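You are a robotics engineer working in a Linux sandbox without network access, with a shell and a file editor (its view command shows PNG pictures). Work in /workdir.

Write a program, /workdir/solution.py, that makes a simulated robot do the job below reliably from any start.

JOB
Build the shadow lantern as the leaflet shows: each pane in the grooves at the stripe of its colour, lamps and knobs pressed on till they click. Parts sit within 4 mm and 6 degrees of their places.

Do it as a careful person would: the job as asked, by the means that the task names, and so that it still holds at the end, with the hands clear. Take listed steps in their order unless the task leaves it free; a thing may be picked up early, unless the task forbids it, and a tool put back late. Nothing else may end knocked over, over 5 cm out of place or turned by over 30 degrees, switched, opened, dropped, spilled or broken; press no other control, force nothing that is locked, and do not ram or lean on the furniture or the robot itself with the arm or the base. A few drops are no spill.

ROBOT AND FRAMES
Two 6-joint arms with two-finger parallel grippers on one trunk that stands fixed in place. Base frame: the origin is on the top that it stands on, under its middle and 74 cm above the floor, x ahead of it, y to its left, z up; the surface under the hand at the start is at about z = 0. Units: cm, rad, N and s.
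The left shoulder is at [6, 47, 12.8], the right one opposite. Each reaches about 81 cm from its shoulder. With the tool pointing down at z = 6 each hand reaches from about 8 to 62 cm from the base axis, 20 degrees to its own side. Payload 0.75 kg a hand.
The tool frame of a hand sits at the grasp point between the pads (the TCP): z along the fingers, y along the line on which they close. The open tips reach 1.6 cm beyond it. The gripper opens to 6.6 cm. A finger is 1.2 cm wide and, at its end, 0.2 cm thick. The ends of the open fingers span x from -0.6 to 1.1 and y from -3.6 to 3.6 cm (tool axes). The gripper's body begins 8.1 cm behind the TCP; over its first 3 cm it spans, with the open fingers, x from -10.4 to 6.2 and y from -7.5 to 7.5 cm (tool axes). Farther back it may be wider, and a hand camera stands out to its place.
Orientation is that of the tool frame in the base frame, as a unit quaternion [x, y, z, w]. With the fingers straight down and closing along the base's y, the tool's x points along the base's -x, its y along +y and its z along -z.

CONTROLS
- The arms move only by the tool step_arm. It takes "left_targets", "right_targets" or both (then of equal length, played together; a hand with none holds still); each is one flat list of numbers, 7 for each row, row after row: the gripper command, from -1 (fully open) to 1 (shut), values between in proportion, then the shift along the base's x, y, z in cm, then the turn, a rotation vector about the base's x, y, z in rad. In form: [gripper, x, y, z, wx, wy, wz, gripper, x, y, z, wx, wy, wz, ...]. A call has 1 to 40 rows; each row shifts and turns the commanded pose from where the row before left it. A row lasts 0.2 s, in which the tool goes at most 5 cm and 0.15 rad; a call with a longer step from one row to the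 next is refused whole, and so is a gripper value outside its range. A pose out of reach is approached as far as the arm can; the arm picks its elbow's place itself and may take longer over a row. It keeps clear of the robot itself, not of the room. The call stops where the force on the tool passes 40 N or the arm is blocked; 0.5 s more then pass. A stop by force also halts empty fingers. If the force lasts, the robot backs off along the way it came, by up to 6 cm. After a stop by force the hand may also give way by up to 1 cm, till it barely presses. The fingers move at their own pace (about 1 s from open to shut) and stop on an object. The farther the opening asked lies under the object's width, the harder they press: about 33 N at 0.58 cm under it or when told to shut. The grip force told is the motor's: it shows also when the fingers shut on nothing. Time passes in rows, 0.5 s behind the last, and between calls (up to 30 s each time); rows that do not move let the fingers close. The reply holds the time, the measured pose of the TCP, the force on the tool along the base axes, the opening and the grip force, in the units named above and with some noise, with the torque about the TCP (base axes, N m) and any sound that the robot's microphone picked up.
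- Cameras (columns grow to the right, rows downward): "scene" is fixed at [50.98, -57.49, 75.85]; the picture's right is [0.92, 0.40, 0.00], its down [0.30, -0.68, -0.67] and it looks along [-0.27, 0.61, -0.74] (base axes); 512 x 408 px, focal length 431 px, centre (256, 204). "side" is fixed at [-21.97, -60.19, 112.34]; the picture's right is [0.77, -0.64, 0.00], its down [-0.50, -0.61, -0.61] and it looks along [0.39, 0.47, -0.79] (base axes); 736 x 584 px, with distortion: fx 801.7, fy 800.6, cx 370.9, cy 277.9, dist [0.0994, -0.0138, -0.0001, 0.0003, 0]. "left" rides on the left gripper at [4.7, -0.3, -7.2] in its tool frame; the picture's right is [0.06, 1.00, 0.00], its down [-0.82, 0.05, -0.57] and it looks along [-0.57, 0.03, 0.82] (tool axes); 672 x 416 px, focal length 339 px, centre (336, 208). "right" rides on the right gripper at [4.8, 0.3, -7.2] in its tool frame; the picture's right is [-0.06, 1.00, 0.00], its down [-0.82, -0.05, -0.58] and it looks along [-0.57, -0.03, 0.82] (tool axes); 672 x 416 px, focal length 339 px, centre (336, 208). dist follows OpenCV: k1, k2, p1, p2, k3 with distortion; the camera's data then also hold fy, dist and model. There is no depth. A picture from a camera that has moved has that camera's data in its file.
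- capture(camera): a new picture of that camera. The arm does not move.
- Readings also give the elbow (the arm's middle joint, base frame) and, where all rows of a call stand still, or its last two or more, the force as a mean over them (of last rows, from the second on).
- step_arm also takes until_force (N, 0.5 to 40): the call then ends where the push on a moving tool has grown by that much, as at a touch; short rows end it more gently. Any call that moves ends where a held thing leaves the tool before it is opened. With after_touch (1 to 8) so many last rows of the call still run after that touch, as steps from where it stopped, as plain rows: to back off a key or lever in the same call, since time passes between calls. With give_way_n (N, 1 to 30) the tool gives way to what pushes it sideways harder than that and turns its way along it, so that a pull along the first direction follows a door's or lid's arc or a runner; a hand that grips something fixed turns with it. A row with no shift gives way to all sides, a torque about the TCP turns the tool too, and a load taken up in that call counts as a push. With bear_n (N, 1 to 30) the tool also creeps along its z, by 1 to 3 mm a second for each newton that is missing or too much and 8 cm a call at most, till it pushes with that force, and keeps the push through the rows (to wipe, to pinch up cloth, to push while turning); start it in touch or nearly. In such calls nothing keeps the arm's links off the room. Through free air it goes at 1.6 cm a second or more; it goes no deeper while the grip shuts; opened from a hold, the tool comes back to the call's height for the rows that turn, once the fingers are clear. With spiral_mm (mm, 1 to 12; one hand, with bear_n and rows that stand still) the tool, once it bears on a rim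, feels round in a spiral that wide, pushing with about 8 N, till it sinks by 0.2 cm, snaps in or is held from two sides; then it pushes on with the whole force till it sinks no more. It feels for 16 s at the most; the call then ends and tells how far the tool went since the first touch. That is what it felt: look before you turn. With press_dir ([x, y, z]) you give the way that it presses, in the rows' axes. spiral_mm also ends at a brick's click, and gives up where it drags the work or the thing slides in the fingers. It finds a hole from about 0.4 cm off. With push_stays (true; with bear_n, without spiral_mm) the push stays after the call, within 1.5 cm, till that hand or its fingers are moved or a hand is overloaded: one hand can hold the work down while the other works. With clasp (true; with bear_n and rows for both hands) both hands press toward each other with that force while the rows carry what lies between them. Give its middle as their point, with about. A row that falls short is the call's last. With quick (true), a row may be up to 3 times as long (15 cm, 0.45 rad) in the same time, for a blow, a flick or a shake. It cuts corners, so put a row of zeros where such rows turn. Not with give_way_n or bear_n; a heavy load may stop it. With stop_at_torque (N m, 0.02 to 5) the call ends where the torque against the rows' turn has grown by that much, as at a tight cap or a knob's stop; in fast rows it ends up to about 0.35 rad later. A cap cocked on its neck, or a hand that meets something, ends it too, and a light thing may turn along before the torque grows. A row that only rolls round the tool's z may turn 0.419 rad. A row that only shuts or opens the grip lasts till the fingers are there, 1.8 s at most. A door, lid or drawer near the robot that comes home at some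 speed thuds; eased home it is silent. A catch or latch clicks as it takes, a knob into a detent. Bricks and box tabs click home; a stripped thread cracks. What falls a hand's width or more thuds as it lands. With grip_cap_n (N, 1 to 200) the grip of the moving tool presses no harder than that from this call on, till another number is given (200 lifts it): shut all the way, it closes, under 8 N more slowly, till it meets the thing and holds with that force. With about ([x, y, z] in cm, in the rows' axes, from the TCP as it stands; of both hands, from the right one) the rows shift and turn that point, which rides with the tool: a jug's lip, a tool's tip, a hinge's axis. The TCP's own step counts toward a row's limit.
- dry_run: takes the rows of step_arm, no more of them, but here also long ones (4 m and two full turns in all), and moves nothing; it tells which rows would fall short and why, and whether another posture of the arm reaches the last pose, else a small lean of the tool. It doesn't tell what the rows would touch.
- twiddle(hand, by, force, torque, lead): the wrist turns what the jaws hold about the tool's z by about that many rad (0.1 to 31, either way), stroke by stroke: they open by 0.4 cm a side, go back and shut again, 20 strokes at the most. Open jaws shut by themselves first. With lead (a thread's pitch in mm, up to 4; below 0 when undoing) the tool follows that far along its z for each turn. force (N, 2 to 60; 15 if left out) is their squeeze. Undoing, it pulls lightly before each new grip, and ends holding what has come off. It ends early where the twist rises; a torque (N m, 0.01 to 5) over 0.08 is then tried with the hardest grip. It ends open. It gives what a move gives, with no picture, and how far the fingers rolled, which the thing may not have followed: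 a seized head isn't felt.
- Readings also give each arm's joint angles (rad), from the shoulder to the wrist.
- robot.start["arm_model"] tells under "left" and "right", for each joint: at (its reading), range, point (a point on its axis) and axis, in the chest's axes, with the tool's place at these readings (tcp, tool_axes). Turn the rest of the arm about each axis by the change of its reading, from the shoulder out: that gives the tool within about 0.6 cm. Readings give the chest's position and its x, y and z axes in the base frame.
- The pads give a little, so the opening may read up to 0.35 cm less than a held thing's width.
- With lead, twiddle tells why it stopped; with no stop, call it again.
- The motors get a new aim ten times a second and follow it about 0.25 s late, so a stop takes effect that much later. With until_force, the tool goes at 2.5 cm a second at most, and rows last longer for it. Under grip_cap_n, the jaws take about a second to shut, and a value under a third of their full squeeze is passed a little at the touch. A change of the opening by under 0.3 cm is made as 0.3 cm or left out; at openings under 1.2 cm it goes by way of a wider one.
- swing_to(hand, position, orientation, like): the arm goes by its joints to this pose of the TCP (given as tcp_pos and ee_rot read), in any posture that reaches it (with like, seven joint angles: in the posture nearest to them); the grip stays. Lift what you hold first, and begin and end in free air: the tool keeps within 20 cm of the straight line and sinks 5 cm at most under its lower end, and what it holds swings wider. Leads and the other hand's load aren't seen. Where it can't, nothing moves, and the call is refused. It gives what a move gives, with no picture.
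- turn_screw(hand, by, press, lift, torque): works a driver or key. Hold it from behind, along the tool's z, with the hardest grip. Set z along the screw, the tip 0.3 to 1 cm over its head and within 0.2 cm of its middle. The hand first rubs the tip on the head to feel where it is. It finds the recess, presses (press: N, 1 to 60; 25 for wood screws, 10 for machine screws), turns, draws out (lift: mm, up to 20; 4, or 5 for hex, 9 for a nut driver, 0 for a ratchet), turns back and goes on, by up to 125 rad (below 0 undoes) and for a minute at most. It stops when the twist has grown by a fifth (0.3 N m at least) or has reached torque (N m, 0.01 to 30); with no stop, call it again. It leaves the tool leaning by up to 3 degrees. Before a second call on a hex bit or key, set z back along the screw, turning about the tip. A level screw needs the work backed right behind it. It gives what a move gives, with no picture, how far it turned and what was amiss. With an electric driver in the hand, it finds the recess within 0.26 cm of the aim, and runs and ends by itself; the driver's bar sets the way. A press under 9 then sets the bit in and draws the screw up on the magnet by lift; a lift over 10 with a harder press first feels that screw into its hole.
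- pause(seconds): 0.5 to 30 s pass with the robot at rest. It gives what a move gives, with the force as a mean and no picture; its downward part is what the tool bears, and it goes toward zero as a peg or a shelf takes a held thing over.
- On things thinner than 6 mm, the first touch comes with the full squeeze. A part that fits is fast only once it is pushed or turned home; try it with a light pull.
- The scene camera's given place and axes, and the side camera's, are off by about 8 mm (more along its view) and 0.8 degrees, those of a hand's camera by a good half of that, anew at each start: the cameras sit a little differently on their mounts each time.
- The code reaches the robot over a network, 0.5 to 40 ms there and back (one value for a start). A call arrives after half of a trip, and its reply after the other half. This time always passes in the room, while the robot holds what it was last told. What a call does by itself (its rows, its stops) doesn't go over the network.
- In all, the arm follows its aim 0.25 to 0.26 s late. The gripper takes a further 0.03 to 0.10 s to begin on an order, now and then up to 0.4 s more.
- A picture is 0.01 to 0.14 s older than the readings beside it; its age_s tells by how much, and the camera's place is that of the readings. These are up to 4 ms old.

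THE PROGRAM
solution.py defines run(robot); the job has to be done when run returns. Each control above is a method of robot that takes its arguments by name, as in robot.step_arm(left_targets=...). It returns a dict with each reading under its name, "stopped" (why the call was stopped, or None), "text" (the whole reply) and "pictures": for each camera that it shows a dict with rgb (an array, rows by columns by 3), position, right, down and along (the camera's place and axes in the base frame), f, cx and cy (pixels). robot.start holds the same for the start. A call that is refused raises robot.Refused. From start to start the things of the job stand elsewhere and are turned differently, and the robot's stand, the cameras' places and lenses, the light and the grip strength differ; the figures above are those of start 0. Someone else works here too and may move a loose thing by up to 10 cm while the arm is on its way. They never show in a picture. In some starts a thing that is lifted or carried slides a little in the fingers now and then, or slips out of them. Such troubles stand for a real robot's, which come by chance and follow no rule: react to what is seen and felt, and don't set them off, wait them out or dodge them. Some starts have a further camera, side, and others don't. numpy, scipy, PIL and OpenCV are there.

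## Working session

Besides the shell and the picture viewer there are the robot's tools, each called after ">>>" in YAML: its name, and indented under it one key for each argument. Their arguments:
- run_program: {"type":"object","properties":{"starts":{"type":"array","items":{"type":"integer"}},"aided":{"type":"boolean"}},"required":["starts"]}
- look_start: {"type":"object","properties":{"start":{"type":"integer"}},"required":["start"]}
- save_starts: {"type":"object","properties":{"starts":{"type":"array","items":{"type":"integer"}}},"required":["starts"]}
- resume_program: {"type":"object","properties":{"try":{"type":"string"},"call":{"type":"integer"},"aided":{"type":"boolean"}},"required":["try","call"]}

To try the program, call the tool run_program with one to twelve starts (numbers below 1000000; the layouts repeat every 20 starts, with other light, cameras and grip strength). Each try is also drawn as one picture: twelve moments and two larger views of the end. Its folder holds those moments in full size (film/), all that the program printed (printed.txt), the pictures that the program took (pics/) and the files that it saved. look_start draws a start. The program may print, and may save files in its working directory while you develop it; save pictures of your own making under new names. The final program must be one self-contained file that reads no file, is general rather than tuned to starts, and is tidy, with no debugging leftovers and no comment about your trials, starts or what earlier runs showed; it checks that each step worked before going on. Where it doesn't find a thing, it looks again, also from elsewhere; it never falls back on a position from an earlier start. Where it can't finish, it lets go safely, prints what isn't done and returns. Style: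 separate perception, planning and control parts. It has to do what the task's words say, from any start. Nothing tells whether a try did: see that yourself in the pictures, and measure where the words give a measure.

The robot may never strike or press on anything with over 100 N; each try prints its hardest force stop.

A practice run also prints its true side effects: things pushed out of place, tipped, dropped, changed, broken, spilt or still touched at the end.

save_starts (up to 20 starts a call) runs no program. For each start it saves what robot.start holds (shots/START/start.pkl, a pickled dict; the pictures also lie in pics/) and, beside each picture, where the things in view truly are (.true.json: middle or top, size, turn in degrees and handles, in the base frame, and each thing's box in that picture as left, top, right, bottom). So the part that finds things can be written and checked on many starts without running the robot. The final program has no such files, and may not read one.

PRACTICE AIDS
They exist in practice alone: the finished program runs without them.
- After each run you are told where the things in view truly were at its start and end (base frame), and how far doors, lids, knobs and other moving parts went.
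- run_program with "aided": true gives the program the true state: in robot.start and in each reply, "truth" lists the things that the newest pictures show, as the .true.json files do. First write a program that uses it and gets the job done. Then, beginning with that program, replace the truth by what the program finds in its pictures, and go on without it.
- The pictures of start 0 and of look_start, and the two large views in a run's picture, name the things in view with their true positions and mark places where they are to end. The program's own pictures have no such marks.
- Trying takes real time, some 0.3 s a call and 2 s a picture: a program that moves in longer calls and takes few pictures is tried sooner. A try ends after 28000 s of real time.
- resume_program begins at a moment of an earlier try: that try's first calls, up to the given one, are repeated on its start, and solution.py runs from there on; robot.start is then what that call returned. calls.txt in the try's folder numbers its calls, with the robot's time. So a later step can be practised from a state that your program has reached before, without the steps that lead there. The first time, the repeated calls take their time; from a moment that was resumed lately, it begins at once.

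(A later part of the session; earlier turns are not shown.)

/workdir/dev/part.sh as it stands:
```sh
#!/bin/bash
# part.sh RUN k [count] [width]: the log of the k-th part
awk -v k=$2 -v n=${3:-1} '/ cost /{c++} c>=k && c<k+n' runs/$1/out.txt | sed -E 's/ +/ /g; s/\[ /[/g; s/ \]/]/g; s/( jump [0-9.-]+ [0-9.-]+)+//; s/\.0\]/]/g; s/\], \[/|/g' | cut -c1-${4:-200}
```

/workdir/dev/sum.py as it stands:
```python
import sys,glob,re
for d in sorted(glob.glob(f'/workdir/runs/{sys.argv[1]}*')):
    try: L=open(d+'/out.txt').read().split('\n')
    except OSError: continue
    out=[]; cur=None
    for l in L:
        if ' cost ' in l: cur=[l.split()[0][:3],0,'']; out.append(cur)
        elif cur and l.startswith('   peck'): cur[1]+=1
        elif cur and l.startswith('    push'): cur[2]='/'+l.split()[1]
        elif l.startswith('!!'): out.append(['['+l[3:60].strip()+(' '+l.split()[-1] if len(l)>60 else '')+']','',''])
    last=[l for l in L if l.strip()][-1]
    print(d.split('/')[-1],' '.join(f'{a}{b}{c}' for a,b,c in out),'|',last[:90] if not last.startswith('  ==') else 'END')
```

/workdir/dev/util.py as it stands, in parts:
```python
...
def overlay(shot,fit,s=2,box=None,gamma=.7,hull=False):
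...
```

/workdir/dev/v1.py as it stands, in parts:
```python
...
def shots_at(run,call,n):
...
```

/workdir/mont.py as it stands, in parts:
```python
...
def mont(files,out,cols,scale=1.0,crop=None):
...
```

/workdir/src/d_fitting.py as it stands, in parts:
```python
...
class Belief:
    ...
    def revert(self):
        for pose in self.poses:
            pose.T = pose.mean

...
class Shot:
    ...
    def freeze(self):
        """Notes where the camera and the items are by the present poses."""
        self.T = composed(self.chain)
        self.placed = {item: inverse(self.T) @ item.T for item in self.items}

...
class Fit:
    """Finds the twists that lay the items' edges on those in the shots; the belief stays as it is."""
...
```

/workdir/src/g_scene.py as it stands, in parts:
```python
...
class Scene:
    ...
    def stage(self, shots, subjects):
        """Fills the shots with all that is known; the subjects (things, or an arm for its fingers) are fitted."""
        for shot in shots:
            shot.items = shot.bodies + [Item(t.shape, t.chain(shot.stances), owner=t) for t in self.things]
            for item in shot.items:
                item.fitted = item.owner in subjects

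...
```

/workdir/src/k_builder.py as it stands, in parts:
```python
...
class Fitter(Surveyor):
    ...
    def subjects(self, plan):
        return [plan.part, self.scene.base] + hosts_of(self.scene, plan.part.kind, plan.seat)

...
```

>>> run_program:
  starts: [407,410,413,414,416,417,418,419,403,402]
  aided: true

```text
start 407: the program ran to its end; ended at 1268 s after 647 calls; force stops 0; side effects: none; picture: runs/030_start407/film.png
truly, at the start (base frame, cm): lantern base middle [25.9, -4.1, 1.9], turned -85.0 degrees; bamboo spindle middle [37.0, -34.5, 7.2], turned -90.0 degrees; picture drum middle [28.0, -34.5, 3.9], turned -90.0 degrees; vane wheel middle [19.0, -33.5, 1.7], turned -90.0 degrees; lantern post middle [39.5, 25.0, 8.2], turned -90.0 degrees; lantern post middle [39.5, 20.0, 8.2], turned -90.0 degrees; lantern post middle [39.5, 15.0, 8.2], turned -90.0 degrees; lantern post middle [39.5, 10.0, 8.2], turned -90.0 degrees; red lantern pane middle [24.9, -23.0, 6.1], turned -90.0 degrees; yellow lantern pane middle [29.9, -23.0, 6.1], turned -90.0 degrees; red lantern pane middle [34.9, -23.0, 6.1], turned -90.0 degrees; yellow lantern pane middle [39.9, -23.0, 6.1], turned -90.0 degrees; lantern top frame middle [24.5, 12.8, 1.6], turned -90.0 degrees; little lamp middle [18.0, -19.0, 1.8], turned -90.0 degrees; little lamp middle [18.0, -23.5, 1.8], turned -90.0 degrees; gold knob middle [18.5, 26.0, 1.7], turned -90.0 degrees
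truly, at the end (base frame, cm): lantern base middle [25.9, -4.1, 1.9], turned -85.0 degrees; bamboo spindle middle [25.9, -4.2, 7.1], turned -53.0 degrees; picture drum middle [25.9, -4.1, 8.5], turned -55.0 degrees; vane wheel middle [25.9, -4.2, 12.5], turned 5.0 degrees; lantern post middle [31.2, -8.6, 8.1], turned -175.0 degrees; lantern post middle [21.4, -9.5, 8.1], turned -175.0 degrees; lantern post middle [20.6, 0.3, 8.1], turned -175.0 degrees; lantern post middle [30.4, 1.2, 8.1], turned -86.0 degrees; red lantern pane middle [30.7, -3.7, 7.8], turned -85.0 degrees; yellow lantern pane middle [25.5, 0.8, 7.8], turned -175.0 degrees; red lantern pane middle [21.0, -4.6, 7.8], turned -85.0 degrees; yellow lantern pane middle [26.3, -9.0, 7.8], turned -175.0 degrees; lantern top frame middle [25.9, -4.2, 13.8], turned -85.0 degrees; little lamp middle [25.7, -2.4, 4.2], turned -35.0 degrees; little lamp middle [26.0, -5.9, 4.2], turned -35.0 degrees; gold knob middle [30.4, 1.2, 15.5], turned -76.0 degrees
time 2349.5812754631042

start 410: the program ran to its end; ended at 1337 s after 665 calls; force stops 0; side effects: none; picture: runs/030_start410/film.png
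truly, at the start (base frame, cm): lantern base middle [27.0, -5.2, 1.9], turned -96.0 degrees; bamboo spindle middle [37.0, -34.5, 7.2], turned -90.0 degrees; picture drum middle [28.0, -34.5, 3.9], turned -90.0 degrees; vane wheel middle [19.0, -33.5, 1.7], turned -90.0 degrees; lantern post middle [39.5, 25.0, 8.2], turned -90.0 degrees; lantern post middle [39.5, 20.0, 8.2], turned -90.0 degrees; lantern post middle [39.5, 15.0, 8.2], turned -90.0 degrees; lantern post middle [39.5, 10.0, 8.2], turned -90.0 degrees; red lantern pane middle [24.9, -23.0, 6.1], turned -90.0 degrees; yellow lantern pane middle [29.9, -23.0, 6.1], turned -90.0 degrees; red lantern pane middle [34.9, -23.0, 6.1], turned -90.0 degrees; yellow lantern pane middle [39.9, -23.0, 6.1], turned -90.0 degrees; lantern top frame middle [24.5, 12.8, 1.6], turned -90.0 degrees; little lamp middle [18.0, -19.0, 1.8], turned -90.0 degrees; little lamp middle [18.0, -23.5, 1.8], turned -90.0 degrees; gold knob middle [18.5, 26.0, 1.7], turned -90.0 degrees
truly, at the end (base frame, cm): lantern base middle [26.6, -6.4, 1.9], turned -95.0 degrees; bamboo spindle middle [26.6, -6.4, 7.1], turned -51.0 degrees; picture drum middle [26.6, -6.4, 8.5], turned -65.0 degrees; vane wheel middle [26.6, -6.4, 12.5], turned -6.0 degrees; lantern post middle [31.0, -11.7, 8.1], turned 175.0 degrees; lantern post middle [22.1, -1.1, 8.1], turned 175.0 degrees; lantern post middle [31.9, -1.9, 8.1], turned -95.0 degrees; lantern post middle [21.3, -10.9, 8.1], turned -95.0 degrees; red lantern pane middle [31.4, -6.8, 7.8], turned -95.0 degrees; yellow lantern pane middle [27.0, -1.5, 7.8], turned 176.0 degrees; red lantern pane middle [21.7, -6.1, 7.8], turned -95.0 degrees; yellow lantern pane middle [26.3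, -10.2, 7.8], turned 175.0 degrees; lantern top frame middle [26.6, -6.4, 13.8], turned -5.0 degrees; little lamp middle [26.4, -8.1, 4.2], turned -45.0 degrees; little lamp middle [26.7, -4.7, 4.2], turned -44.0 degrees; gold knob middle [22.1, -1.1, 15.5], turned -105.0 degrees
time 2479.263128042221

start 413: the program ran to its end; ended at 1466 s after 777 calls; force stops 0; side effects: none; picture: runs/030_start413/film.png
truly, at the start (base frame, cm): lantern base middle [21.0, -5.6, 1.9], turned -80.0 degrees; bamboo spindle middle [37.0, -34.5, 7.2], turned -90.0 degrees; picture drum middle [28.0, -34.5, 3.9], turned -90.0 degrees; vane wheel middle [19.0, -33.5, 1.7], turned -90.0 degrees; lantern post middle [39.5, 25.0, 8.2], turned -90.0 degrees; lantern post middle [39.5, 20.0, 8.2], turned -90.0 degrees; lantern post middle [39.5, 15.0, 8.2], turned -90.0 degrees; lantern post middle [39.5, 10.0, 8.2], turned -90.0 degrees; red lantern pane middle [24.9, -23.0, 6.1], turned -90.0 degrees; yellow lantern pane middle [29.9, -23.0, 6.1], turned -90.0 degrees; red lantern pane middle [34.9, -23.0, 6.1], turned -90.0 degrees; yellow lantern pane middle [39.9, -23.0, 6.1], turned -90.0 degrees; lantern top frame middle [24.5, 12.8, 1.6], turned -90.0 degrees; little lamp middle [18.0, -19.0, 1.8], turned -90.0 degrees; little lamp middle [18.0, -23.5, 1.8], turned -90.0 degrees; gold knob middle [18.5, 26.0, 1.7], turned -90.0 degrees
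truly, at the end (base frame, cm): lantern base middle [20.1, -6.6, 1.9], turned -80.0 degrees; bamboo spindle middle [20.0, -6.6, 7.1], turned -51.0 degrees; picture drum middle [20.0, -6.6, 8.5], turned -71.0 degrees; vane wheel middle [20.1, -6.6, 12.5], turned -85.0 degrees; lantern post middle [25.7, -10.6, 8.1], turned -170.0 degrees; lantern post middle [14.4, -2.6, 8.1], turned -170.0 degrees; lantern post middle [24.1, -0.9, 8.1], turned -80.0 degrees; lantern post middle [16.0, -12.3, 8.1], turned -81.0 degrees; red lantern pane middle [24.9, -5.8, 7.8], turned -80.0 degrees; yellow lantern pane middle [19.2, -1.8, 7.8], turned -170.0 degrees; red lantern pane middle [15.2, -7.4, 7.8], turned -80.0 degrees; yellow lantern pane middle [20.9, -11.4, 7.8], turned -170.0 degrees; lantern top frame middle [20.1, -6.6, 13.8], turned 10.0 degrees; little lamp middle [19.8, -4.9, 4.2], turned -30.0 degrees; little lamp middle [20.3, -8.3, 4.2], turned -29.0 degrees; gold knob middle [14.4, -2.6, 15.5], turned -90.0 degrees
time 2906.779576063156

start 414: the program ran to its end; ended at 1341 s after 678 calls; force stops 0; side effects: none; picture: runs/030_start414/film.png
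truly, at the start (base frame, cm): lantern base middle [25.2, -1.2, 1.9], turned -90.0 degrees; bamboo spindle middle [42.2, -31.1, 7.2], turned -89.0 degrees; picture drum middle [33.2, -31.3, 3.9], turned -89.0 degrees; vane wheel middle [24.1, -30.4, 1.7], turned -89.0 degrees; lantern post middle [44.5, 30.0, 8.2], turned -90.0 degrees; lantern post middle [44.5, 25.0, 8.2], turned -90.0 degrees; lantern post middle [44.5, 20.0, 8.2], turned -90.0 degrees; lantern post middle [44.5, 15.0, 8.2], turned -90.0 degrees; red lantern pane middle [29.9, -19.8, 6.1], turned -89.0 degrees; yellow lantern pane middle [34.9, -19.7, 6.1], turned -89.0 degrees; red lantern pane middle [39.9, -19.6, 6.1], turned -89.0 degrees; yellow lantern pane middle [44.9, -19.6, 6.1], turned -89.0 degrees; lantern top frame middle [29.5, 17.8, 1.6], turned -90.0 degrees; little lamp middle [22.9, -16.0, 1.8], turned -89.0 degrees; little lamp middle [23.0, -20.5, 1.8], turned -89.0 degrees; gold knob middle [23.5, 31.0, 1.7], turned -90.0 degrees
truly, at the end (base frame, cm): lantern base middle [24.9, -2.3, 1.9], turned -90.0 degrees; bamboo spindle middle [24.9, -2.3, 7.1], turned -44.0 degrees; picture drum middle [25.0, -2.4, 8.5], turned -69.0 degrees; vane wheel middle [25.0, -2.3, 12.5], turned -9.0 degrees; lantern post middle [29.8, -7.2, 8.1], turned 180.0 degrees; lantern post middle [20.1, 2.5, 8.1], turned 180.0 degrees; lantern post middle [29.8, 2.5, 8.1], turned -90.0 degrees; lantern post middle [20.0, -7.2, 8.1], turned -90.0 degrees; red lantern pane middle [29.8, -2.4, 7.8], turned -90.0 degrees; yellow lantern pane middle [25.3, -5.7, 7.7], turned -180.0 degrees; red lantern pane middle [20.1, -2.4, 7.8], turned -90.0 degrees; yellow lantern pane middle [24.9, 2.6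, 7.8], turned -180.0 degrees; lantern top frame middle [25.0, -2.4, 13.8], turned -90.0 degrees; little lamp middle [24.9, -0.6, 4.2], turned -39.0 degrees; little lamp middle [24.9, -4.1, 4.2], turned -40.0 degrees; gold knob middle [29.8, -7.2, 15.5], turned -81.0 degrees
time 2545.115115880966

start 416: the program ran to its end; ended at 1453 s after 720 calls; force stops 0; side effects: none; picture: runs/030_start416/film.png
truly, at the start (base frame, cm): lantern base middle [22.3, -0.4, 1.9], turned -18.0 degrees; bamboo spindle middle [32.1, -29.8, 7.2], turned -89.0 degrees; picture drum middle [23.1, -30.0, 3.9], turned -89.0 degrees; vane wheel middle [14.1, -29.2, 1.7], turned -89.0 degrees; lantern post middle [34.5, 30.0, 8.2], turned -90.0 degrees; lantern post middle [34.5, 25.0, 8.2], turned -90.0 degrees; lantern post middle [34.5, 20.0, 8.2], turned -90.0 degrees; lantern post middle [34.5, 15.0, 8.2], turned -90.0 degrees; red lantern pane middle [19.8, -18.6, 6.1], turned -89.0 degrees; yellow lantern pane middle [24.8, -18.5, 6.1], turned -89.0 degrees; red lantern pane middle [29.8, -18.4, 6.1], turned -89.0 degrees; yellow lantern pane middle [34.7, -18.3, 6.1], turned -89.0 degrees; lantern top frame middle [19.5, 17.8, 1.6], turned -90.0 degrees; little lamp middle [12.8, -14.7, 1.8], turned -89.0 degrees; little lamp middle [12.8, -19.2, 1.8], turned -89.0 degrees; gold knob middle [13.5, 31.0, 1.7], turned -90.0 degrees
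truly, at the end (base frame, cm): lantern base middle [22.3, -0.4, 1.9], turned -18.0 degrees; picture drum middle [22.3, -0.4, 8.5], turned -66.0 degrees; vane wheel middle [22.4, -0.4, 12.5], turned -106.0 degrees; lantern post middle [25.5, -6.6, 8.1], turned 162.0 degrees; lantern post middle [19.1, 5.8, 8.1], turned 162.0 degrees; lantern post middle [28.4, 2.7, 8.1], turned -18.0 degrees; lantern post middle [16.1, -3.6, 8.1], turned -108.0 degrees; red lantern pane middle [23.8, 4.3, 7.8], turned -18.0 degrees; yellow lantern pane middle [26.9, -2.0, 7.8], turned -108.0 degrees; red lantern pane middle [20.8, -5.1, 7.8], turned 162.0 degrees; yellow lantern pane middle [17.7, 1.1, 7.8], turned -108.0 degrees; lantern top frame middle [22.3, -0.5, 13.8], turned -108.0 degrees; little lamp middle [20.6, 0.1, 4.2], turned -86.0 degrees; little lamp middle [24.0, -1.0, 4.2], turned -45.0 degrees; gold knob middle [13.4, 30.8, 1.7], turned -90.0 degrees; gold knob middle [25.5, -6.6, 15.5], turned -107.0 degrees
time 2464.5694358348846

start 417: the program ran to its end; ended at 1610 s after 781 calls; force stops 0; side effects: none; picture: runs/030_start417/film.png
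truly, at the start (base frame, cm): lantern base middle [16.1, 0.5, 1.9], turned -83.0 degrees; bamboo spindle middle [31.4, -31.3, 7.2], turned -90.0 degrees; picture drum middle [22.4, -31.3, 3.9], turned -90.0 degrees; vane wheel middle [13.4, -30.2, 1.7], turned -90.0 degrees; lantern post middle [34.5, 30.0, 8.2], turned -90.0 degrees; lantern post middle [34.5, 25.0, 8.2], turned -90.0 degrees; lantern post middle [34.5, 20.0, 8.2], turned -90.0 degrees; lantern post middle [34.5, 15.0, 8.2], turned -90.0 degrees; red lantern pane middle [19.4, -19.8, 6.1], turned -90.0 degrees; yellow lantern pane middle [24.4, -19.8, 6.1], turned -90.0 degrees; red lantern pane middle [29.4, -19.8, 6.1], turned -90.0 degrees; yellow lantern pane middle [34.4, -19.8, 6.1], turned -90.0 degrees; lantern top frame middle [19.5, 17.8, 1.6], turned -90.0 degrees; little lamp middle [12.5, -15.7, 1.8], turned -90.0 degrees; little lamp middle [12.5, -20.2, 1.8], turned -90.0 degrees; gold knob middle [13.5, 31.0, 1.7], turned -90.0 degrees
truly, at the end (base frame, cm): lantern base middle [16.1, 0.5, 1.9], turned -83.0 degrees; bamboo spindle middle [16.1, 0.5, 7.1], turned -55.0 degrees; picture drum middle [16.1, 0.5, 8.5], turned -74.0 degrees; vane wheel middle [16.1, 0.6, 12.5], turned -92.0 degrees; lantern post middle [10.6, 4.8, 8.1], turned -173.0 degrees; lantern post middle [20.4, 5.9, 8.1], turned -83.0 degrees; lantern post middle [11.8, -4.9, 8.1], turned -83.0 degrees; lantern post middle [21.6, -3.8, 8.1], turned -83.0 degrees; red lantern pane middle [21.0, 1.0, 7.8], turned -83.0 degrees; yellow lantern pane middle [15.5, 5.4, 7.8], turned -174.0 degrees; red lantern pane middle [11.2, 0.0, 7.8], turned -83.0 degrees; yellow lantern pane middle [16.6, -4.4, 7.8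], turned -174.0 degrees; lantern top frame middle [16.1, 0.5, 13.8], turned -83.0 degrees; little lamp middle [15.9, 2.2, 4.2], turned -33.0 degrees; little lamp middle [16.3, -1.2, 4.2], turned -14.0 degrees; gold knob middle [13.7, 31.0, 1.7], turned -90.0 degrees
time 2616.6024255752563

start 418: the program ran to its end; ended at 1339 s after 694 calls; force stops 0; side effects: none; picture: runs/030_start418/film.png
truly, at the start (base frame, cm): lantern base middle [22.9, -5.7, 1.9], turned -95.0 degrees; bamboo spindle middle [36.5, -36.1, 7.2], turned -92.0 degrees; picture drum middle [27.5, -35.8, 3.9], turned -92.0 degrees; vane wheel middle [18.6, -34.5, 1.7], turned -92.0 degrees; lantern post middle [39.5, 25.0, 8.2], turned -90.0 degrees; lantern post middle [39.5, 20.0, 8.2], turned -90.0 degrees; lantern post middle [39.5, 15.0, 8.2], turned -90.0 degrees; lantern post middle [39.5, 10.0, 8.2], turned -90.0 degrees; red lantern pane middle [24.8, -24.2, 6.1], turned -92.0 degrees; yellow lantern pane middle [29.8, -24.4, 6.1], turned -92.0 degrees; red lantern pane middle [34.8, -24.6, 6.1], turned -92.0 degrees; yellow lantern pane middle [39.8, -24.7, 6.1], turned -92.0 degrees; lantern top frame middle [24.5, 12.8, 1.6], turned -90.0 degrees; little lamp middle [18.1, -20.0, 1.8], turned -92.0 degrees; little lamp middle [17.9, -24.5, 1.8], turned -92.0 degrees; gold knob middle [18.5, 26.0, 1.7], turned -90.0 degrees
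truly, at the end (base frame, cm): lantern base middle [22.9, -5.8, 1.9], turned -95.0 degrees; bamboo spindle middle [22.8, -5.7, 7.1], turned -44.0 degrees; picture drum middle [22.8, -5.8, 8.5], turned -48.0 degrees; vane wheel middle [22.9, -5.7, 12.5], turned -11.0 degrees; lantern post middle [27.3, -11.1, 8.1], turned 175.0 degrees; lantern post middle [17.5, -10.2, 8.1], turned 175.0 degrees; lantern post middle [18.5, -0.5, 8.1], turned 175.0 degrees; lantern post middle [28.2, -1.3, 8.1], turned -95.0 degrees; red lantern pane middle [27.7, -6.2, 7.8], turned -95.0 degrees; yellow lantern pane middle [23.3, -0.9, 7.8], turned 175.0 degrees; red lantern pane middle [18.0, -5.4, 7.8], turned -95.0 degrees; yellow lantern pane middle [22.4, -10.6, 7.8], turned 175.0 degrees; lantern top frame middle [22.9, -5.8, 13.8], turned -5.0 degrees; little lamp middle [22.7, -7.5, 4.2], turned -47.0 degrees; little lamp middle [23.0, -4.0, 4.2], turned -46.0 degrees; gold knob middle [18.5, -0.5, 15.5], turned -105.0 degrees
time 2445.808787584305

start 419: the program ran to its end; ended at 1088 s after 538 calls; force stops 0; side effects: none; picture: runs/030_start419/film.png
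truly, at the start (base frame, cm): lantern base middle [31.0, -0.2, 1.9], turned 94.0 degrees; bamboo spindle middle [36.9, -30.6, 7.2], turned -87.0 degrees; picture drum middle [27.9, -31.0, 3.9], turned -87.0 degrees; vane wheel middle [18.8, -30.5, 1.7], turned -87.0 degrees; lantern post middle [39.5, 30.0, 8.2], turned -90.0 degrees; lantern post middle [39.5, 25.0, 8.2], turned -90.0 degrees; lantern post middle [39.5, 20.0, 8.2], turned -90.0 degrees; lantern post middle [39.5, 15.0, 8.2], turned -90.0 degrees; red lantern pane middle [24.2, -19.7, 6.1], turned -87.0 degrees; yellow lantern pane middle [29.2, -19.5, 6.1], turned -87.0 degrees; red lantern pane middle [34.2, -19.2, 6.1], turned -87.0 degrees; yellow lantern pane middle [39.2, -19.0, 6.1], turned -87.0 degrees; lantern top frame middle [24.5, 17.8, 1.6], turned -90.0 degrees; little lamp middle [17.1, -16.1, 1.8], turned -87.0 degrees; little lamp middle [17.3, -20.6, 1.8], turned -87.0 degrees; gold knob middle [18.5, 31.0, 1.7], turned -90.0 degrees
truly, at the end (base frame, cm): lantern base middle [29.9, -1.7, 1.9], turned 103.0 degrees; bamboo spindle middle [29.8, -1.7, 7.1], turned -25.0 degrees; picture drum middle [29.9, -1.7, 8.5], turned -45.0 degrees; vane wheel middle [29.9, -1.7, 12.5], turned -84.0 degrees; lantern post middle [35.8, -5.4, 8.1], turned -167.0 degrees; lantern post middle [24.0, 1.9, 8.1], turned -167.0 degrees; lantern post middle [33.6, 4.2, 8.1], turned -77.0 degrees; lantern post middle [26.2, -7.6, 8.1], turned -77.0 degrees; red lantern pane middle [24.1, -20.0, 6.1], turned -87.0 degrees; yellow lantern pane middle [29.1, -19.7, 6.1], turned -87.0 degrees; red lantern pane middle [34.1, -19.5, 6.1], turned -87.0 degrees; yellow lantern pane middle [39.6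, -18.4, 8.1], turned -87.0 degrees; lantern top frame middle [24.5, 17.8, 1.6], turned -90.0 degrees; little lamp middle [30.2, -3.4, 4.2], turned -25.0 degrees; little lamp middle [29.5, 0.0, 4.2], turned -25.0 degrees; gold knob middle [18.5, 31.0, 1.7], turned -90.0 degrees
time 2080.335416316986

start 403: the program ran to its end; ended at 1528 s after 729 calls; force stops 0; side effects: none; picture: runs/030_start403/film.png
truly, at the start (base frame, cm): lantern base middle [36.1, -0.7, 1.9], turned 0.0 degrees; bamboo spindle middle [41.7, -31.2, 7.2], turned -91.0 degrees; picture drum middle [32.7, -31.1, 3.9], turned -91.0 degrees; vane wheel middle [23.7, -30.0, 1.7], turned -91.0 degrees; lantern post middle [44.5, 30.0, 8.2], turned -90.0 degrees; lantern post middle [44.5, 25.0, 8.2], turned -90.0 degrees; lantern post middle [44.5, 20.0, 8.2], turned -90.0 degrees; lantern post middle [44.5, 15.0, 8.2], turned -90.0 degrees; red lantern pane middle [29.8, -19.6, 6.1], turned -91.0 degrees; yellow lantern pane middle [34.8, -19.6, 6.1], turned -91.0 degrees; red lantern pane middle [39.8, -19.7, 6.1], turned -91.0 degrees; yellow lantern pane middle [44.8, -19.7, 6.1], turned -91.0 degrees; lantern top frame middle [29.5, 17.8, 1.6], turned -90.0 degrees; little lamp middle [22.9, -15.5, 1.8], turned -91.0 degrees; little lamp middle [22.9, -20.0, 1.8], turned -91.0 degrees; gold knob middle [23.5, 31.0, 1.7], turned -90.0 degrees
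truly, at the end (base frame, cm): lantern base middle [35.0, -1.1, 1.9], turned -1.0 degrees; bamboo spindle middle [35.0, -1.1, 7.1], turned -46.0 degrees; picture drum middle [35.0, -1.1, 8.5], turned -71.0 degrees; vane wheel middle [35.1, -1.1, 12.5], turned -71.0 degrees; lantern post middle [39.9, -6.1, 8.1], turned 179.0 degrees; lantern post middle [22.5, -8.3, 2.0], turned -1.0 degrees; lantern post middle [30.2, 3.9, 8.1], turned 180.0 degrees; lantern post middle [40.0, 3.7, 8.1], turned -91.0 degrees; red lantern pane middle [29.5, -19.5, 6.1], turned -92.0 degrees; yellow lantern pane middle [24.6, -1.8, 2.7], turned -94.0 degrees; red lantern pane middle [35.1, 3.8, 7.8], turned 179.0 degrees; yellow lantern pane middle [39.9, -1.1, 7.8], turned -91.0 degrees; lantern top frame middle [29.3, 17.9, 1.6], turned -90.0 degrees; little lamp middle [33.3, -1.1, 4.2], turned -71.0 degrees; little lamp middle [36.8, -1.1, 4.2], turned -51.0 degrees; gold knob middle [23.3, 31.1, 1.7], turned -90.0 degrees
time 2434.8700416088104

start 402: the program ran to its end; ended at 1525 s after 793 calls; force stops 0; side effects: none; picture: runs/030_start402/film.png
truly, at the start (base frame, cm): lantern base middle [25.2, -3.9, 1.9], turned -95.0 degrees; bamboo spindle middle [37.0, -34.5, 7.2], turned -90.0 degrees; picture drum middle [28.0, -34.5, 3.9], turned -90.0 degrees; vane wheel middle [19.0, -33.5, 1.7], turned -90.0 degrees; lantern post middle [39.5, 25.0, 8.2], turned -90.0 degrees; lantern post middle [39.5, 20.0, 8.2], turned -90.0 degrees; lantern post middle [39.5, 15.0, 8.2], turned -90.0 degrees; lantern post middle [39.5, 10.0, 8.2], turned -90.0 degrees; red lantern pane middle [24.9, -23.0, 6.1], turned -90.0 degrees; yellow lantern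 pane middle [29.9, -23.0, 6.1], turned -90.0 degrees; red lantern pane middle [34.9, -23.0, 6.1], turned -90.0 degrees; yellow lantern pane middle [39.9, -23.0, 6.1], turned -90.0 degrees; lantern top frame middle [24.5, 12.8, 1.6], turned -90.0 degrees; little lamp middle [18.0, -19.0, 1.8], turned -90.0 degrees; little lamp middle [18.0, -23.5, 1.8], turned -90.0 degrees; gold knob middle [18.5, 26.0, 1.7], turned -90.0 degrees
truly, at the end (base frame, cm): lantern base middle [25.7, -4.9, 1.9], turned -96.0 degrees; bamboo spindle middle [25.7, -4.9, 7.1], turned -35.0 degrees; picture drum middle [25.7, -4.9, 8.5], turned -38.0 degrees; vane wheel middle [25.7, -4.9, 12.5], turned -2.0 degrees; lantern post middle [30.0, -10.2, 8.1], turned 174.0 degrees; lantern post middle [21.3, 0.5, 8.1], turned 174.0 degrees; lantern post middle [31.0, -0.5, 8.1], turned -96.0 degrees; lantern post middle [20.3, -9.3, 8.1], turned -96.0 degrees; red lantern pane middle [30.5, -5.4, 7.8], turned -96.0 degrees; yellow lantern pane middle [26.1, 0.0, 7.8], turned 174.0 degrees; red lantern pane middle [20.7, -4.4, 7.8], turned -96.0 degrees; yellow lantern pane middle [25.1, -9.8, 7.8], turned 174.0 degrees; lantern top frame middle [25.7, -4.9, 13.8], turned -6.0 degrees; little lamp middle [25.5, -6.6, 4.2], turned -45.0 degrees; little lamp middle [25.8, -3.1, 4.2], turned -45.0 degrees; gold knob middle [31.0, -0.5, 15.5], turned -85.0 degrees
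time 2798.0198035240173
```

```bash
cd /workdir; python3 dev/sum.py 030 | cut -c1-700
```

```text
030_start402 lam4/25 lam1/25 spi1 dru1 van1 pos1 pos4 pos2 pos2 yel1 red17 [the red pane does not find its seat call 507] red1 yel1 top1 kno1/20 kno1/15 kno1/20 kno1/20 | The lantern is built.
030_start403 lam1/20 lam1/30 spi1 dru1 van0 [the fingers missed the vane wheel call 168] van0 [the fingers missed the vane wheel call 188] van0 [the fingers missed the vane wheel call 207] van1 pos1 pos1 pos1 pos1 red1 yel1 yel2 [the yellow pane is not seen at its seat call 542] [the yellow pane is nowhere to be seen call 610] [no grasp of the yellow pane suits its seat call 666] [no grasp of the yellow pane suits its seat call 676] [no grasp of the yellow pane suits its seat call 703] [no grasp of the yellow pane suits its seat call 729] | Not finished: the yellow pane could not be seated. Still to be seated: yellow pane, red pa
030_start407 lam1/25 lam1/25 spi1 dru1 van1 pos1 pos1 pos1 pos3 yel1 red1 red1 yel1 top1 kno1/25 kno1/30 kno1/15 kno1/25 | The lantern is built.
030_start410 lam1/25 lam1/35 spi1 dru1 van2 pos1 pos1 pos2 pos1 yel1 red1 red1 yel2 top1 kno1/20 kno1/20 kno1/25 kno1/20 | The lantern is built.
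030_start413 lam1/30 lam3/25 spi1 dru1 van1 pos1 pos2 pos1 pos1 yel1 red1 red17 [the red pane does not find its seat call 533] yel1 top1 kno1/25 kno1/25 kno1/25 kno1/20 | The lantern is built.
030_start414 lam1/25 lam1/15 spi1 dru1 van1 pos1 pos1 pos1 pos1 yel3 red1 red1 yel2 top1 kno1/30 kno1/25 kno1/20 kno1/15 | The lantern is built.
030_start416 lam2/15 lam1/25 spi1 dru1 van1 pos3 pos1 pos1 pos1 red1 yel1 yel1 red1 top1 kno1/15 kno1/30 kno1/20 kno0 [the knob is not where it was call 615] kno0 [the fingers missed the knob call 652] [no grasp of the knob suits its seat call 684] [no grasp of the knob suits its seat call 694] [no grasp of the knob suits its seat call 706] [no grasp of the knob suits its seat call 717] | Not finished: the knob could not be seated. Still to be seated: knob.
030_start417 lam3/20 lam1/25 spi1 dru1 van5 pos1 pos1 pos1 pos1 yel3 red1 red1 yel1 top1 kno1/15 kno1/20 kno1/20 kno0 [the fingers missed the knob call 633] kno0 [the fingers missed the knob call 676] kno0 [the fingers missed the knob call 700] kno0 [the knob is not where it was call 726] kno0 [the fingers missed the knob call 747] kno0 [the fingers missed the knob call 773] | Not finished: the knob could not be seated. Still to be seated: knob.
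030_start418 lam2/35 lam3/20 spi1 dru1 van9 pos1 pos2 pos1 pos1 yel1 red1 red1 yel1 top1 kno1/30 kno1/20 kno1/15 kno1/25 | The lantern is built.
030_start419 lam1/25 lam1/30 spi1 dru1 van1 pos1 [the right arm was stopped (stopped in row 37 (right hand) 197] pos2 pos1 pos1 yel16 [the yellow pane does not find its seat call 453] [a pose is beyond the right arm's reach call 482] [a pose is beyond the right arm's reach call 491] [a pose is beyond the right arm's reach call 501] [a pose is beyond the right arm's reach call 511] [a pose is beyond the right arm's reach call 521] |       text ['stops so far: 1']
```

```bash
cd /workdir; bash dev/part.sh 030_start410 13 1 230; echo; bash dev/part.sh 030_start414 13 1 230
```

```text
yellow pane right tilt 15 cost 1.0 [-4.91 0. 2.5]
 spot right yellow pane [[1.0, 75|1.0, 44]] [40.289 -22.678 5.989]
 grasp error [0.179 0.123 0.042 -0.001 0.003 0.003] gap 0.2 error [0.165 0.105 0.024 -0. 0.003 0.003]
 spot left base [[0.99, 128|1.0, 18|0.99, 79|0.91, 44|1.0, 4|0.0, 0|0.95, 41|0.0, 0|0.0, 0|0.61, 89|0.97, 92|0.84, 170|0.87, 30]] [27.093 -4.992 1.952]
 look right [[0.83, 115|1.0, 25|0.0, 0|0.99, 33]] doubt 0.220 grip [0.053 -0.001 -0.141 0.002 0.007 0.002] off [-0.4 7.8 38.4 9.8 5.7 9.4]
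 look right [[0.91, 113|1.0, 18|0.0, 0|0.67, 30]] doubt 0.181 grip [0.085 0.001 -0.212 0.002 0.012 0.003] off [-0.8 -0.8 26.5 -5. 4. -3.2]
 look left [[1.0, 299|0.0, 0|0.92, 62|0.99, 71]] doubt 0.044 grip [-0.068 0.01 0.12 0.002 -0.008 -0.001] off [3.4 -0.9 24.8 -7. -15. -2.8]
 look left [[0.99, 187|0.0, 0|0.98, 69|0.97, 62]] doubt 0.062 grip [-0.026 0.017 -0.033 0.002 -0.011 0.001] off [2.9 -0.8 26.9 -4.7 -19.8 -3.3]
 look left [[1.0, 294|0.0, 0|0.92, 63|0.96, 69]] doubt 0.042 grip [-0.077 0.031 0.123 0.002 -0.007 -0.003] off [2.9 -1.8 26.5 -8.4 -14.6 -2.2]
 == over call 455 clock 943.1 true [([26.7, -10.3, 21.4|16.0, 26.8], 174.0, 1)] mine [26.821 -10.003 21.348] base [([27.0, -5.2, 1.9], -95.0)] [27.037 -4.951 -0.058] drag [3. 10. 8. 2. 2. 3.]
 hover [-0.9 -0.6 0.4]
 peck 0 [0. 0.] hover [0.7 0.3 -0.1]
 sink 0.22 [0.4 -0.1 -2.3 -0.3 0.1 -2.] F -1.0
 sink 0.53 [0. -1.6 -7.5 -3.6 2.2 -4.3] F -1.1
 look right [[0.8, 113|1.0, 32|0.0, 0|0.47, 24]] doubt 0.275 grip [0.107 0.004 -0.202 0.001 0.01 0.003] off [-4.4 -1.1 -5.3 -0.7 17.6 -9.8]
 sink 1.19 [-1.9 -0.7 -13.6 -2.8 4.8 0.7] F -0.6
 sink 2.17 [-0.7 -1.3 -23.4 -4. 0.5 0.3] F -1.3
 sink 3.74 [-1.6 -2.5 -38.7 -5.3 4.2 2.1] F -1.3
 sink 5.37 [-2.9 -2.6 -53.6 -1.5 1.6 0.8] F -0.6
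 sink 6.86 [-3.5 -2.7 -66.3 0.9 -0.1 6.5] F -0.8
 sink 8.13 [-3.3 -3.1 -78.5 2.1 -1.8 7.4] F 0.5
 sink 9.35 [-3.1 -2.2 -89.5 7.6 -3.3 5.] F 3.1
 sink 10.45 [-2.6 -0.5 -94.6 15.4 -8.6 9.4] F 11.3
 look right [[0.75, 86|1.0, 33|0.18, 46|0.55, 17]] doubt 0.270 grip [0.097 0.004 -0.241 0.001 0.008 0.003] off [-2.8 -1.1 -94.2 14.1 -11.9 7.8]
 look left [[0.99, 70|0.0, 0|0.59, 33|0.32, 64]] doubt 0.092 grip [-0.088 -0. 0.068 -0.001 -0.014 0.003] off [1.7 -1.2 -96.3 14.1 -34. 6.7]
 sink 11.13 [1.9 2.2 -97.6 23.9 -16.4 12.5] F 14.9
 peck 1 [-0. 0.] hover [-2.5 -0.1 -2.1] hover [2. -0.7 -0.9] hover [0.6 -0.7 -0.3]
 sink 0.22 [-0.3 0.4 -1. 0. 0.1 1.2] F -1.2
 sink 0.40 [-0.4 -0. -3.6 -1.5 0.9 2.1] F -0.2
 sink 0.66 [-0.5 0.2 -5.4 -0.5 0.7 4.1] F -0.3
 look right [[0.91, 114|0.01, 35|0.0, 0|0.23, 22]] doubt 0.108 grip [-0.069 -0. 0.07 -0.001 -0.014 0.003] off [-0.8 0.3 -5.7 -1. -0.5 3.6]
 sink 0.87 [-0.6 0.1 -6.5 0.1 1.4 0.2] F -2.0
 sink 1.04 [-0.8 -1.1 -8.5 -3.5 2.2 1.] F -0.2
 sink 1.37 [-0.8 -1.1 -12.3 -3.7 2.4 0.] F -0.6
 sink 1.98 [-1. -1.2 -18.2 -3.1 2.4 -2.2] F -0.1
 sink 2.92 [-1. -1.1 -28.9 -0.6 2.2 -5.4] F -1.0
 sink 4.39 [-1. -1.3 -42.8 0.9 1.2 -4.1] F 0.2
 sink 5.78 [-1.4 -0.9 -54.8 5.2 0.8 1.5] F -0.8
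 sink 6.98 [-2.5 -1.8 -65. 6.3 2.2 4.9] F -0.1
 sink 8.00 [-2.5 -0.6 -75.5 8.5 3.3 3.3] F -0.5
 sink 9.05 [-1.6 -1.9 -85.6 8.7 -2.2 0.6] F -0.6
 sink 10.06 [-1. -2. -94.9 6.4 -3.1 -0.4] F -0.7
 sink 10.99 [-1.9 -1.4 -105.1 13. -0.5 1.5] F -0.5
 sink 11.15 [-1.7 -1.2 -106.8 10. -0.5 2.7] F -3.1
 confirm [0.81 132.] [0.014 -0.012 -0.302 0.001 0.001 0.014]
 == done call 498 clock 1015.4 true [([26.3, -10.2, 7.8|2.4, 13.1], 175.0, 0)] mine [26.479 -9.971 7.491] base [([26.6, -6.4, 1.9], -95.0)] [26.94 -5.056 -0.062] drag [3. 7. 9. 1. 2. 1.]

yellow pane right tilt 15 cost 0.9 [-4.91 0. 2.5]
 spot right yellow pane [[1.0, 83|0.98, 104]] [35.071 -19.899 6.089]
 grasp error [0.15 0.265 0.06 -0.004 -0.001 -0.002] gap 0.2 error [0.236 0.183 0.043 -0.004 -0.001 -0.003]
 spot left base [[0.99, 118|0.79, 19|0.8, 35|0.95, 81|0.0, 0|0.0, 0|0.91, 44|0.0, 0|0.0, 0|0.42, 67|0.75, 115|0.84, 167|0.75, 31]] [25.078 -1.072 1.909]
 look right [[0.71, 139|1.0, 36|0.0, 0|1.0, 29]] doubt 0.226 grip [-0.031 -0. -0.029 -0.002 0.017 0.003] off [-2.2 5.1 36.8 3. 7.3 9.]
 look right [[0.69, 139|0.91, 32|0.0, 0|0.79, 50]] doubt 0.194 grip [0.038 0. -0.071 -0.003 0.015 0.003] off [-0.2 1.2 29.4 5.9 -0.1 -4.9]
 look left [[0.99, 292|0.0, 0|0.9, 60|0.98, 90]] doubt 0.037 grip [-0.043 -0.002 0.117 -0.003 -0.005 0.002] off [3.2 1.2 27.8 6.9 -20.3 -2.2]
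 == over call 479 clock 991.0 true [([25.2, -5.9, 21.5|16.1, 27], 179.0, 1)] mine [25.237 -5.897 21.473] base [([25.1, -1.0, 1.9], -91.0)] [25.097 -1.074 -0.068] drag [1. 14. 9. 2. 2. 3.]
 hover [-1. -1.1 0.]
 peck 0 [0. 0.] hover [-0.6 -0.8 1.] hover [0.5 0.2 -0.8]
 sink 0.22 [0.4 0.3 -2. 1.4 -1.2 -1.1] F -2.7
 sink 0.50 [0.2 -0.5 -3.7 -1.6 -0.2 -0.8] F 1.1
 sink 0.67 [0.4 -0.1 -4.9 -1.1 -0.7 0.1] F 0.6
 sink 0.82 [0.4 -0.3 -9.4 0.3 -1.1 1.2] F -0.6
 look right [[0.71, 137|1.0, 42|0.0, 0|0.69, 29]] doubt 0.321 grip [0.259 0.001 -0.205 -0.003 0.011 0.003] off [-5.1 -0.1 -7. 0.7 16. 0.9]
 sink 1.50 [-1.7 0.2 -16.1 1.4 4.2 2.6] F -0.9
 sink 2.57 [-2.1 -0.8 -28.9 -3. 6.2 4.1] F -1.0
 sink 4.39 [-1.7 -1.6 -46.8 -2.2 3.9 -0.7] F -0.5
 sink 6.18 [-2.7 -1.5 -61.5 -2. 4.7 -1.3] F 0.0
 sink 7.65 [-3.1 -1.3 -75.6 1.1 6.2 1.4] F 0.5
 sink 9.06 [-3.2 -0.7 -87.7 5.1 6. -0.] F 3.0
 sink 10.27 [-3.2 0.8 -94.9 13.5 0.5 5.9] F 11.0
 look right [[0.72, 73|0.86, 14|0.22, 76|0.21, 8]] doubt 0.325 grip [0.291 0.003 -0.263 -0.002 0.009 0.004] off [-3.6 -0.5 -93.8 13.9 -0.6 4.2]
 look left [[0.97, 68|0.0, 0|0.59, 31|0.37, 87]] doubt 0.102 grip [-0.037 -0. 0.156 -0.002 -0.004 0.003] off [1.5 -0.2 -96.7 13.5 -12.9 1.]
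 sink 11.15 [1.6 2.2 -98.1 28.1 -14.9 0.5] F 12.9
 peck 1 [-0. 0.] hover [1.4 -0.2 0.5] hover [-0.6 -0.6 -1.]
 sink 0.22 [-1.6 0.6 -1.2 2.8 -0.8 9.5] F 0.7
 sink 0.42 [-1.4 0.9 -3.1 5. -1.1 2.1] F 0.3
 sink 0.61 [-1.4 0.4 -7.2 2.2 -0.5 2.3] F -0.4
 look right [[0.73, 133|0.09, 43|0.0, 0|0.25, 29]] doubt 0.305 grip [0.478 0.004 -0.304 -0. 0.007 0.003] off [-9. 0.1 -4.1 -0.8 11.7 2.2]
 sink 1.16 [-2.5 0. -10.9 -0.4 1.9 4.3] F 0.1
 sink 1.74 [-2.1 -0.1 -17.7 -2.1 1.4 7.] F 0.3
 sink 2.83 [-2. -0.7 -27.7 -3. 2. 3.3] F -0.1
 sink 4.27 [-1.5 -1.4 -43.1 -3. -0.1 -0.6] F -1.5
 sink 5.81 [-2. -2. -57.9 -2.2 -0.3 3.4] F 0.5
 sink 7.29 [-2.7 -1.6 -71.3 1.1 1.3 5.] F -0.4
 sink 8.63 [-3.6 -2.3 -85.9 0.4 3. 5.8] F -0.4
 sink 10.09 [-4.2 -1.9 -99.2 2.7 1.8 5.8] F 0.2
 sink 11.15 [-4.8 -1.2 -107.5 6.7 0.2 9.4] F 8.1
 confirm [0.47 96.] [0. 0. 0. 0. 0. 0.]
 spot right yellow pane [[0.16, 132|0.89, 85]] [25.21 -6.237 7.723]
 == done call 521 clock 1064.1 true [([25.3, -6.2, 7.8|2.4, 13.1], 180.0, 0)] mine [25.21 -6.237 7.723] base [([24.9, -2.3, 1.9], -90.0)] [25.256 -1.317 -0.075] drag [1. 12. 10. 1. 3. 3.]
```

```bash
cd /workdir; cat dev/tt.py; python3 dev/tt.py 030_start410 450 500 base pane post | cut -c1-330 | head -50
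```

```text
# tt.py RUN first last name [name...]: changes of the truth over calls
import sys,pickle,glob,numpy as np
st,log=pickle.load(open(glob.glob(f'/workdir/runs/{sys.argv[1]}')[0]+'/log.pkl','rb'))
a,b=int(sys.argv[2]),int(sys.argv[3]); seen=set(); first=True
for n,name,kw,r in log:
    if n>b: break
    out=[]
    for t in r.get('truth') or []:
        if any(x in t['name'] for x in sys.argv[4:]):
            k=(t['name'],tuple(t['centre']),t['yaw'],t['tilt'])
            if k not in seen: out.append(f"{t['name'].split()[0][:3]}{t['name'].split()[-1][:4]} {t['centre']} y{t['yaw']} t{t['tilt']}")
            seen.add(k)
    if out and n>=a: print(n,name[:4],'; '.join(out))
452 step yelpane [26.8, -10.2, 21.3] y174.0 t1
454 step yelpane [26.7, -10.3, 21.4] y174.0 t1
456 step yelpane [26.4, -10.2, 21.3] y174.0 t0
457 step yelpane [26.6, -10.1, 19.1] y174.0 t0
458 step yelpane [26.6, -10.2, 18.6] y174.0 t0
459 step yelpane [26.5, -10.3, 18.0] y174.0 t0
461 step lanpost [31.5, -10.6, 8.1] y175.0 t1; redpane [31.9, -5.7, 7.8] y-95.0 t1; yelpane [26.7, -10.2, 17.2] y175.0 t1
462 step lanpost [31.6, -10.7, 8.1] y175.0 t2; lanpost [32.4, -0.8, 8.1] y-97.0 t0; redpane [32.0, -5.7, 7.8] y-94.0 t1; yelpane [26.8, -10.3, 16.2] y175.0 t1
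463 step lanpost [31.6, -10.8, 8.1] y175.0 t2; lanpost [21.6, -9.6, 8.1] y-96.0 t0; redpane [31.9, -5.7, 7.8] y-94.0 t1; yelpane [26.7, -10.4, 14.7] y175.0 t1
464 step lanpost [31.5, -10.7, 8.1] y175.0 t2; lanpost [21.5, -9.6, 8.1] y-95.0 t1; redpane [31.9, -5.8, 7.8] y-94.0 t1; redpane [22.0, -4.8, 7.8] y-96.0 t1; yelpane [26.6, -10.4, 13.2] y175.0 t1
465 step lanpost [31.5, -10.8, 8.1] y175.0 t2; lanpost [21.4, -9.6, 8.1] y-95.0 t2; redpane [31.9, -5.8, 7.8] y-95.0 t1; yelpane [26.5, -10.4, 12.0] y175.0 t1
466 step lanpost [22.5, 0.2, 8.1] y174.0 t1; redpane [32.0, -5.8, 7.8] y-94.0 t1; redpane [21.9, -4.8, 7.8] y-96.0 t2; yelpane [26.6, -10.4, 10.7] y175.0 t2
467 step lanpost [31.7, -10.8, 8.1] y175.0 t3; lanpost [22.4, 0.2, 8.1] y174.0 t1; lanpost [32.5, -0.8, 8.1] y-96.0 t1; lanpost [21.4, -9.6, 8.1] y-95.0 t3; redpane [32.1, -5.8, 7.8] y-94.0 t2; yelpane [26.6, -10.4, 9.7] y175.0 t2
468 step lanpost [31.8, -10.8, 8.1] y175.0 t4; lanpost [22.4, 0.2, 8.1] y174.0 t2; lanpost [32.6, -0.9, 8.1] y-95.0 t2; lanpost [21.3, -9.6, 8.1] y-95.0 t3; redpane [32.2, -5.8, 7.8] y-94.0 t3; yelpane [27.5, -0.4, 7.8] y174.0 t0; yelpane [26.6, -10.3, 9.1] y175.0 t2
469 step lanpost [22.4, 0.2, 8.1] y175.0 t2; lanpost [21.3, -9.6, 8.1] y-96.0 t3; redpane [32.2, -5.8, 7.8] y-95.0 t3; redpane [21.8, -4.8, 7.8] y-96.0 t3; yelpane [26.6, -10.4, 9.1] y175.0 t2
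471 capt lanpost [22.3, 0.2, 8.1] y175.0 t2
472 step lanpost [31.8, -10.7, 8.1] y175.0 t4; yelpane [26.6, -10.2, 9.0] y175.0 t1
473 step lanbase [26.6, -6.4, 1.9] y-95.0 t0; lanpost [31.0, -11.7, 8.1] y175.0 t0; lanpost [22.1, -1.1, 8.1] y175.0 t0; lanpost [31.8, -1.9, 8.1] y-95.0 t0; lanpost [21.3, -10.8, 8.1] y-94.0 t0; redpane [31.4, -6.8, 7.8] y-95.0 t0; yelpane [27.0, -1.5, 7.8] y176.0 t0; redpane [21.7, -6.0, 7.8] y-96.0 t0; yelpane [26.3, -10.2, 1
474 step yelpane [26.7, -10.2, 18.9] y174.0 t0
475 step yelpane [26.6, -10.2, 19.0] y174.0 t0
476 step yelpane [26.5, -10.1, 18.6] y175.0 t0
477 step yelpane [26.5, -10.1, 18.3] y175.0 t0
478 step yelpane [26.5, -10.1, 18.1] y175.0 t0
481 step lanpost [31.0, -11.7, 8.1] y175.0 t1; lanpost [21.3, -10.9, 8.1] y-94.0 t0; yelpane [26.5, -10.2, 17.8] y175.0 t0
482 step yelpane [26.5, -10.2, 17.5] y175.0 t0
483 step yelpane [26.5, -10.3, 16.9] y174.0 t0
484 step yelpane [26.5, -10.2, 15.8] y174.0 t0
485 step lanpost [31.0, -11.8, 8.1] y175.0 t1; yelpane [26.5, -10.3, 14.4] y174.0 t0
486 step yelpane [26.4, -10.3, 13.2] y175.0 t0
487 step lanpost [31.0, -11.9, 8.1] y175.0 t1; lanpost [21.3, -11.0, 8.1] y-95.0 t1; yelpane [26.3, -10.4, 12.2] y175.0 t0
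488 step lanpost [21.3, -10.9, 8.1] y-95.0 t0; yelpane [26.3, -10.3, 11.2] y175.0 t0
489 step lanpost [31.0, -11.9, 8.1] y175.0 t2; lanpost [21.3, -10.9, 8.1] y-96.0 t0; redpane [21.7, -6.0, 7.8] y-95.0 t0; yelpane [26.4, -10.4, 10.2] y175.0 t0
490 step lanpost [21.3, -10.9, 8.1] y-95.0 t1; yelpane [26.5, -10.3, 9.2] y175.0 t1
491 step yelpane [26.4, -10.3, 8.2] y175.0 t1
492 step yelpane [26.4, -10.3, 8.1] y175.0 t1
494 step yelpane [26.4, -10.1, 7.8] y175.0 t2
495 step yelpane [26.3, -10.2, 7.8] y175.0 t0
```

```bash
cd /workdir; export OMP_NUM_THREADS=1 OPENBLAS_NUM_THREADS=1; cat > dev/v3.py <<'EOF'
from v1 import *
# v3.py RUN CALL n [scale]: whole pictures with the dumped state's overlay
job,plan,shots=shots_at(sys.argv[1],int(sys.argv[2]),int(sys.argv[3])); sc=job.scene
sc.stage(shots,job.subjects(plan)); fit=Fit(sc.belief,shots,(2,)); sc.belief.revert()
for s in shots: s.freeze()
pick=[int(k) for k in sys.argv[5].split(',')] if len(sys.argv)>5 else range(len(shots))
mont([overlay(shots[k],fit,float(sys.argv[4])) for k in pick],'v/a.png',1)
EOF
python3 dev/v3.py 030_start414 479 2 1.7
```

```text
(no output)
```

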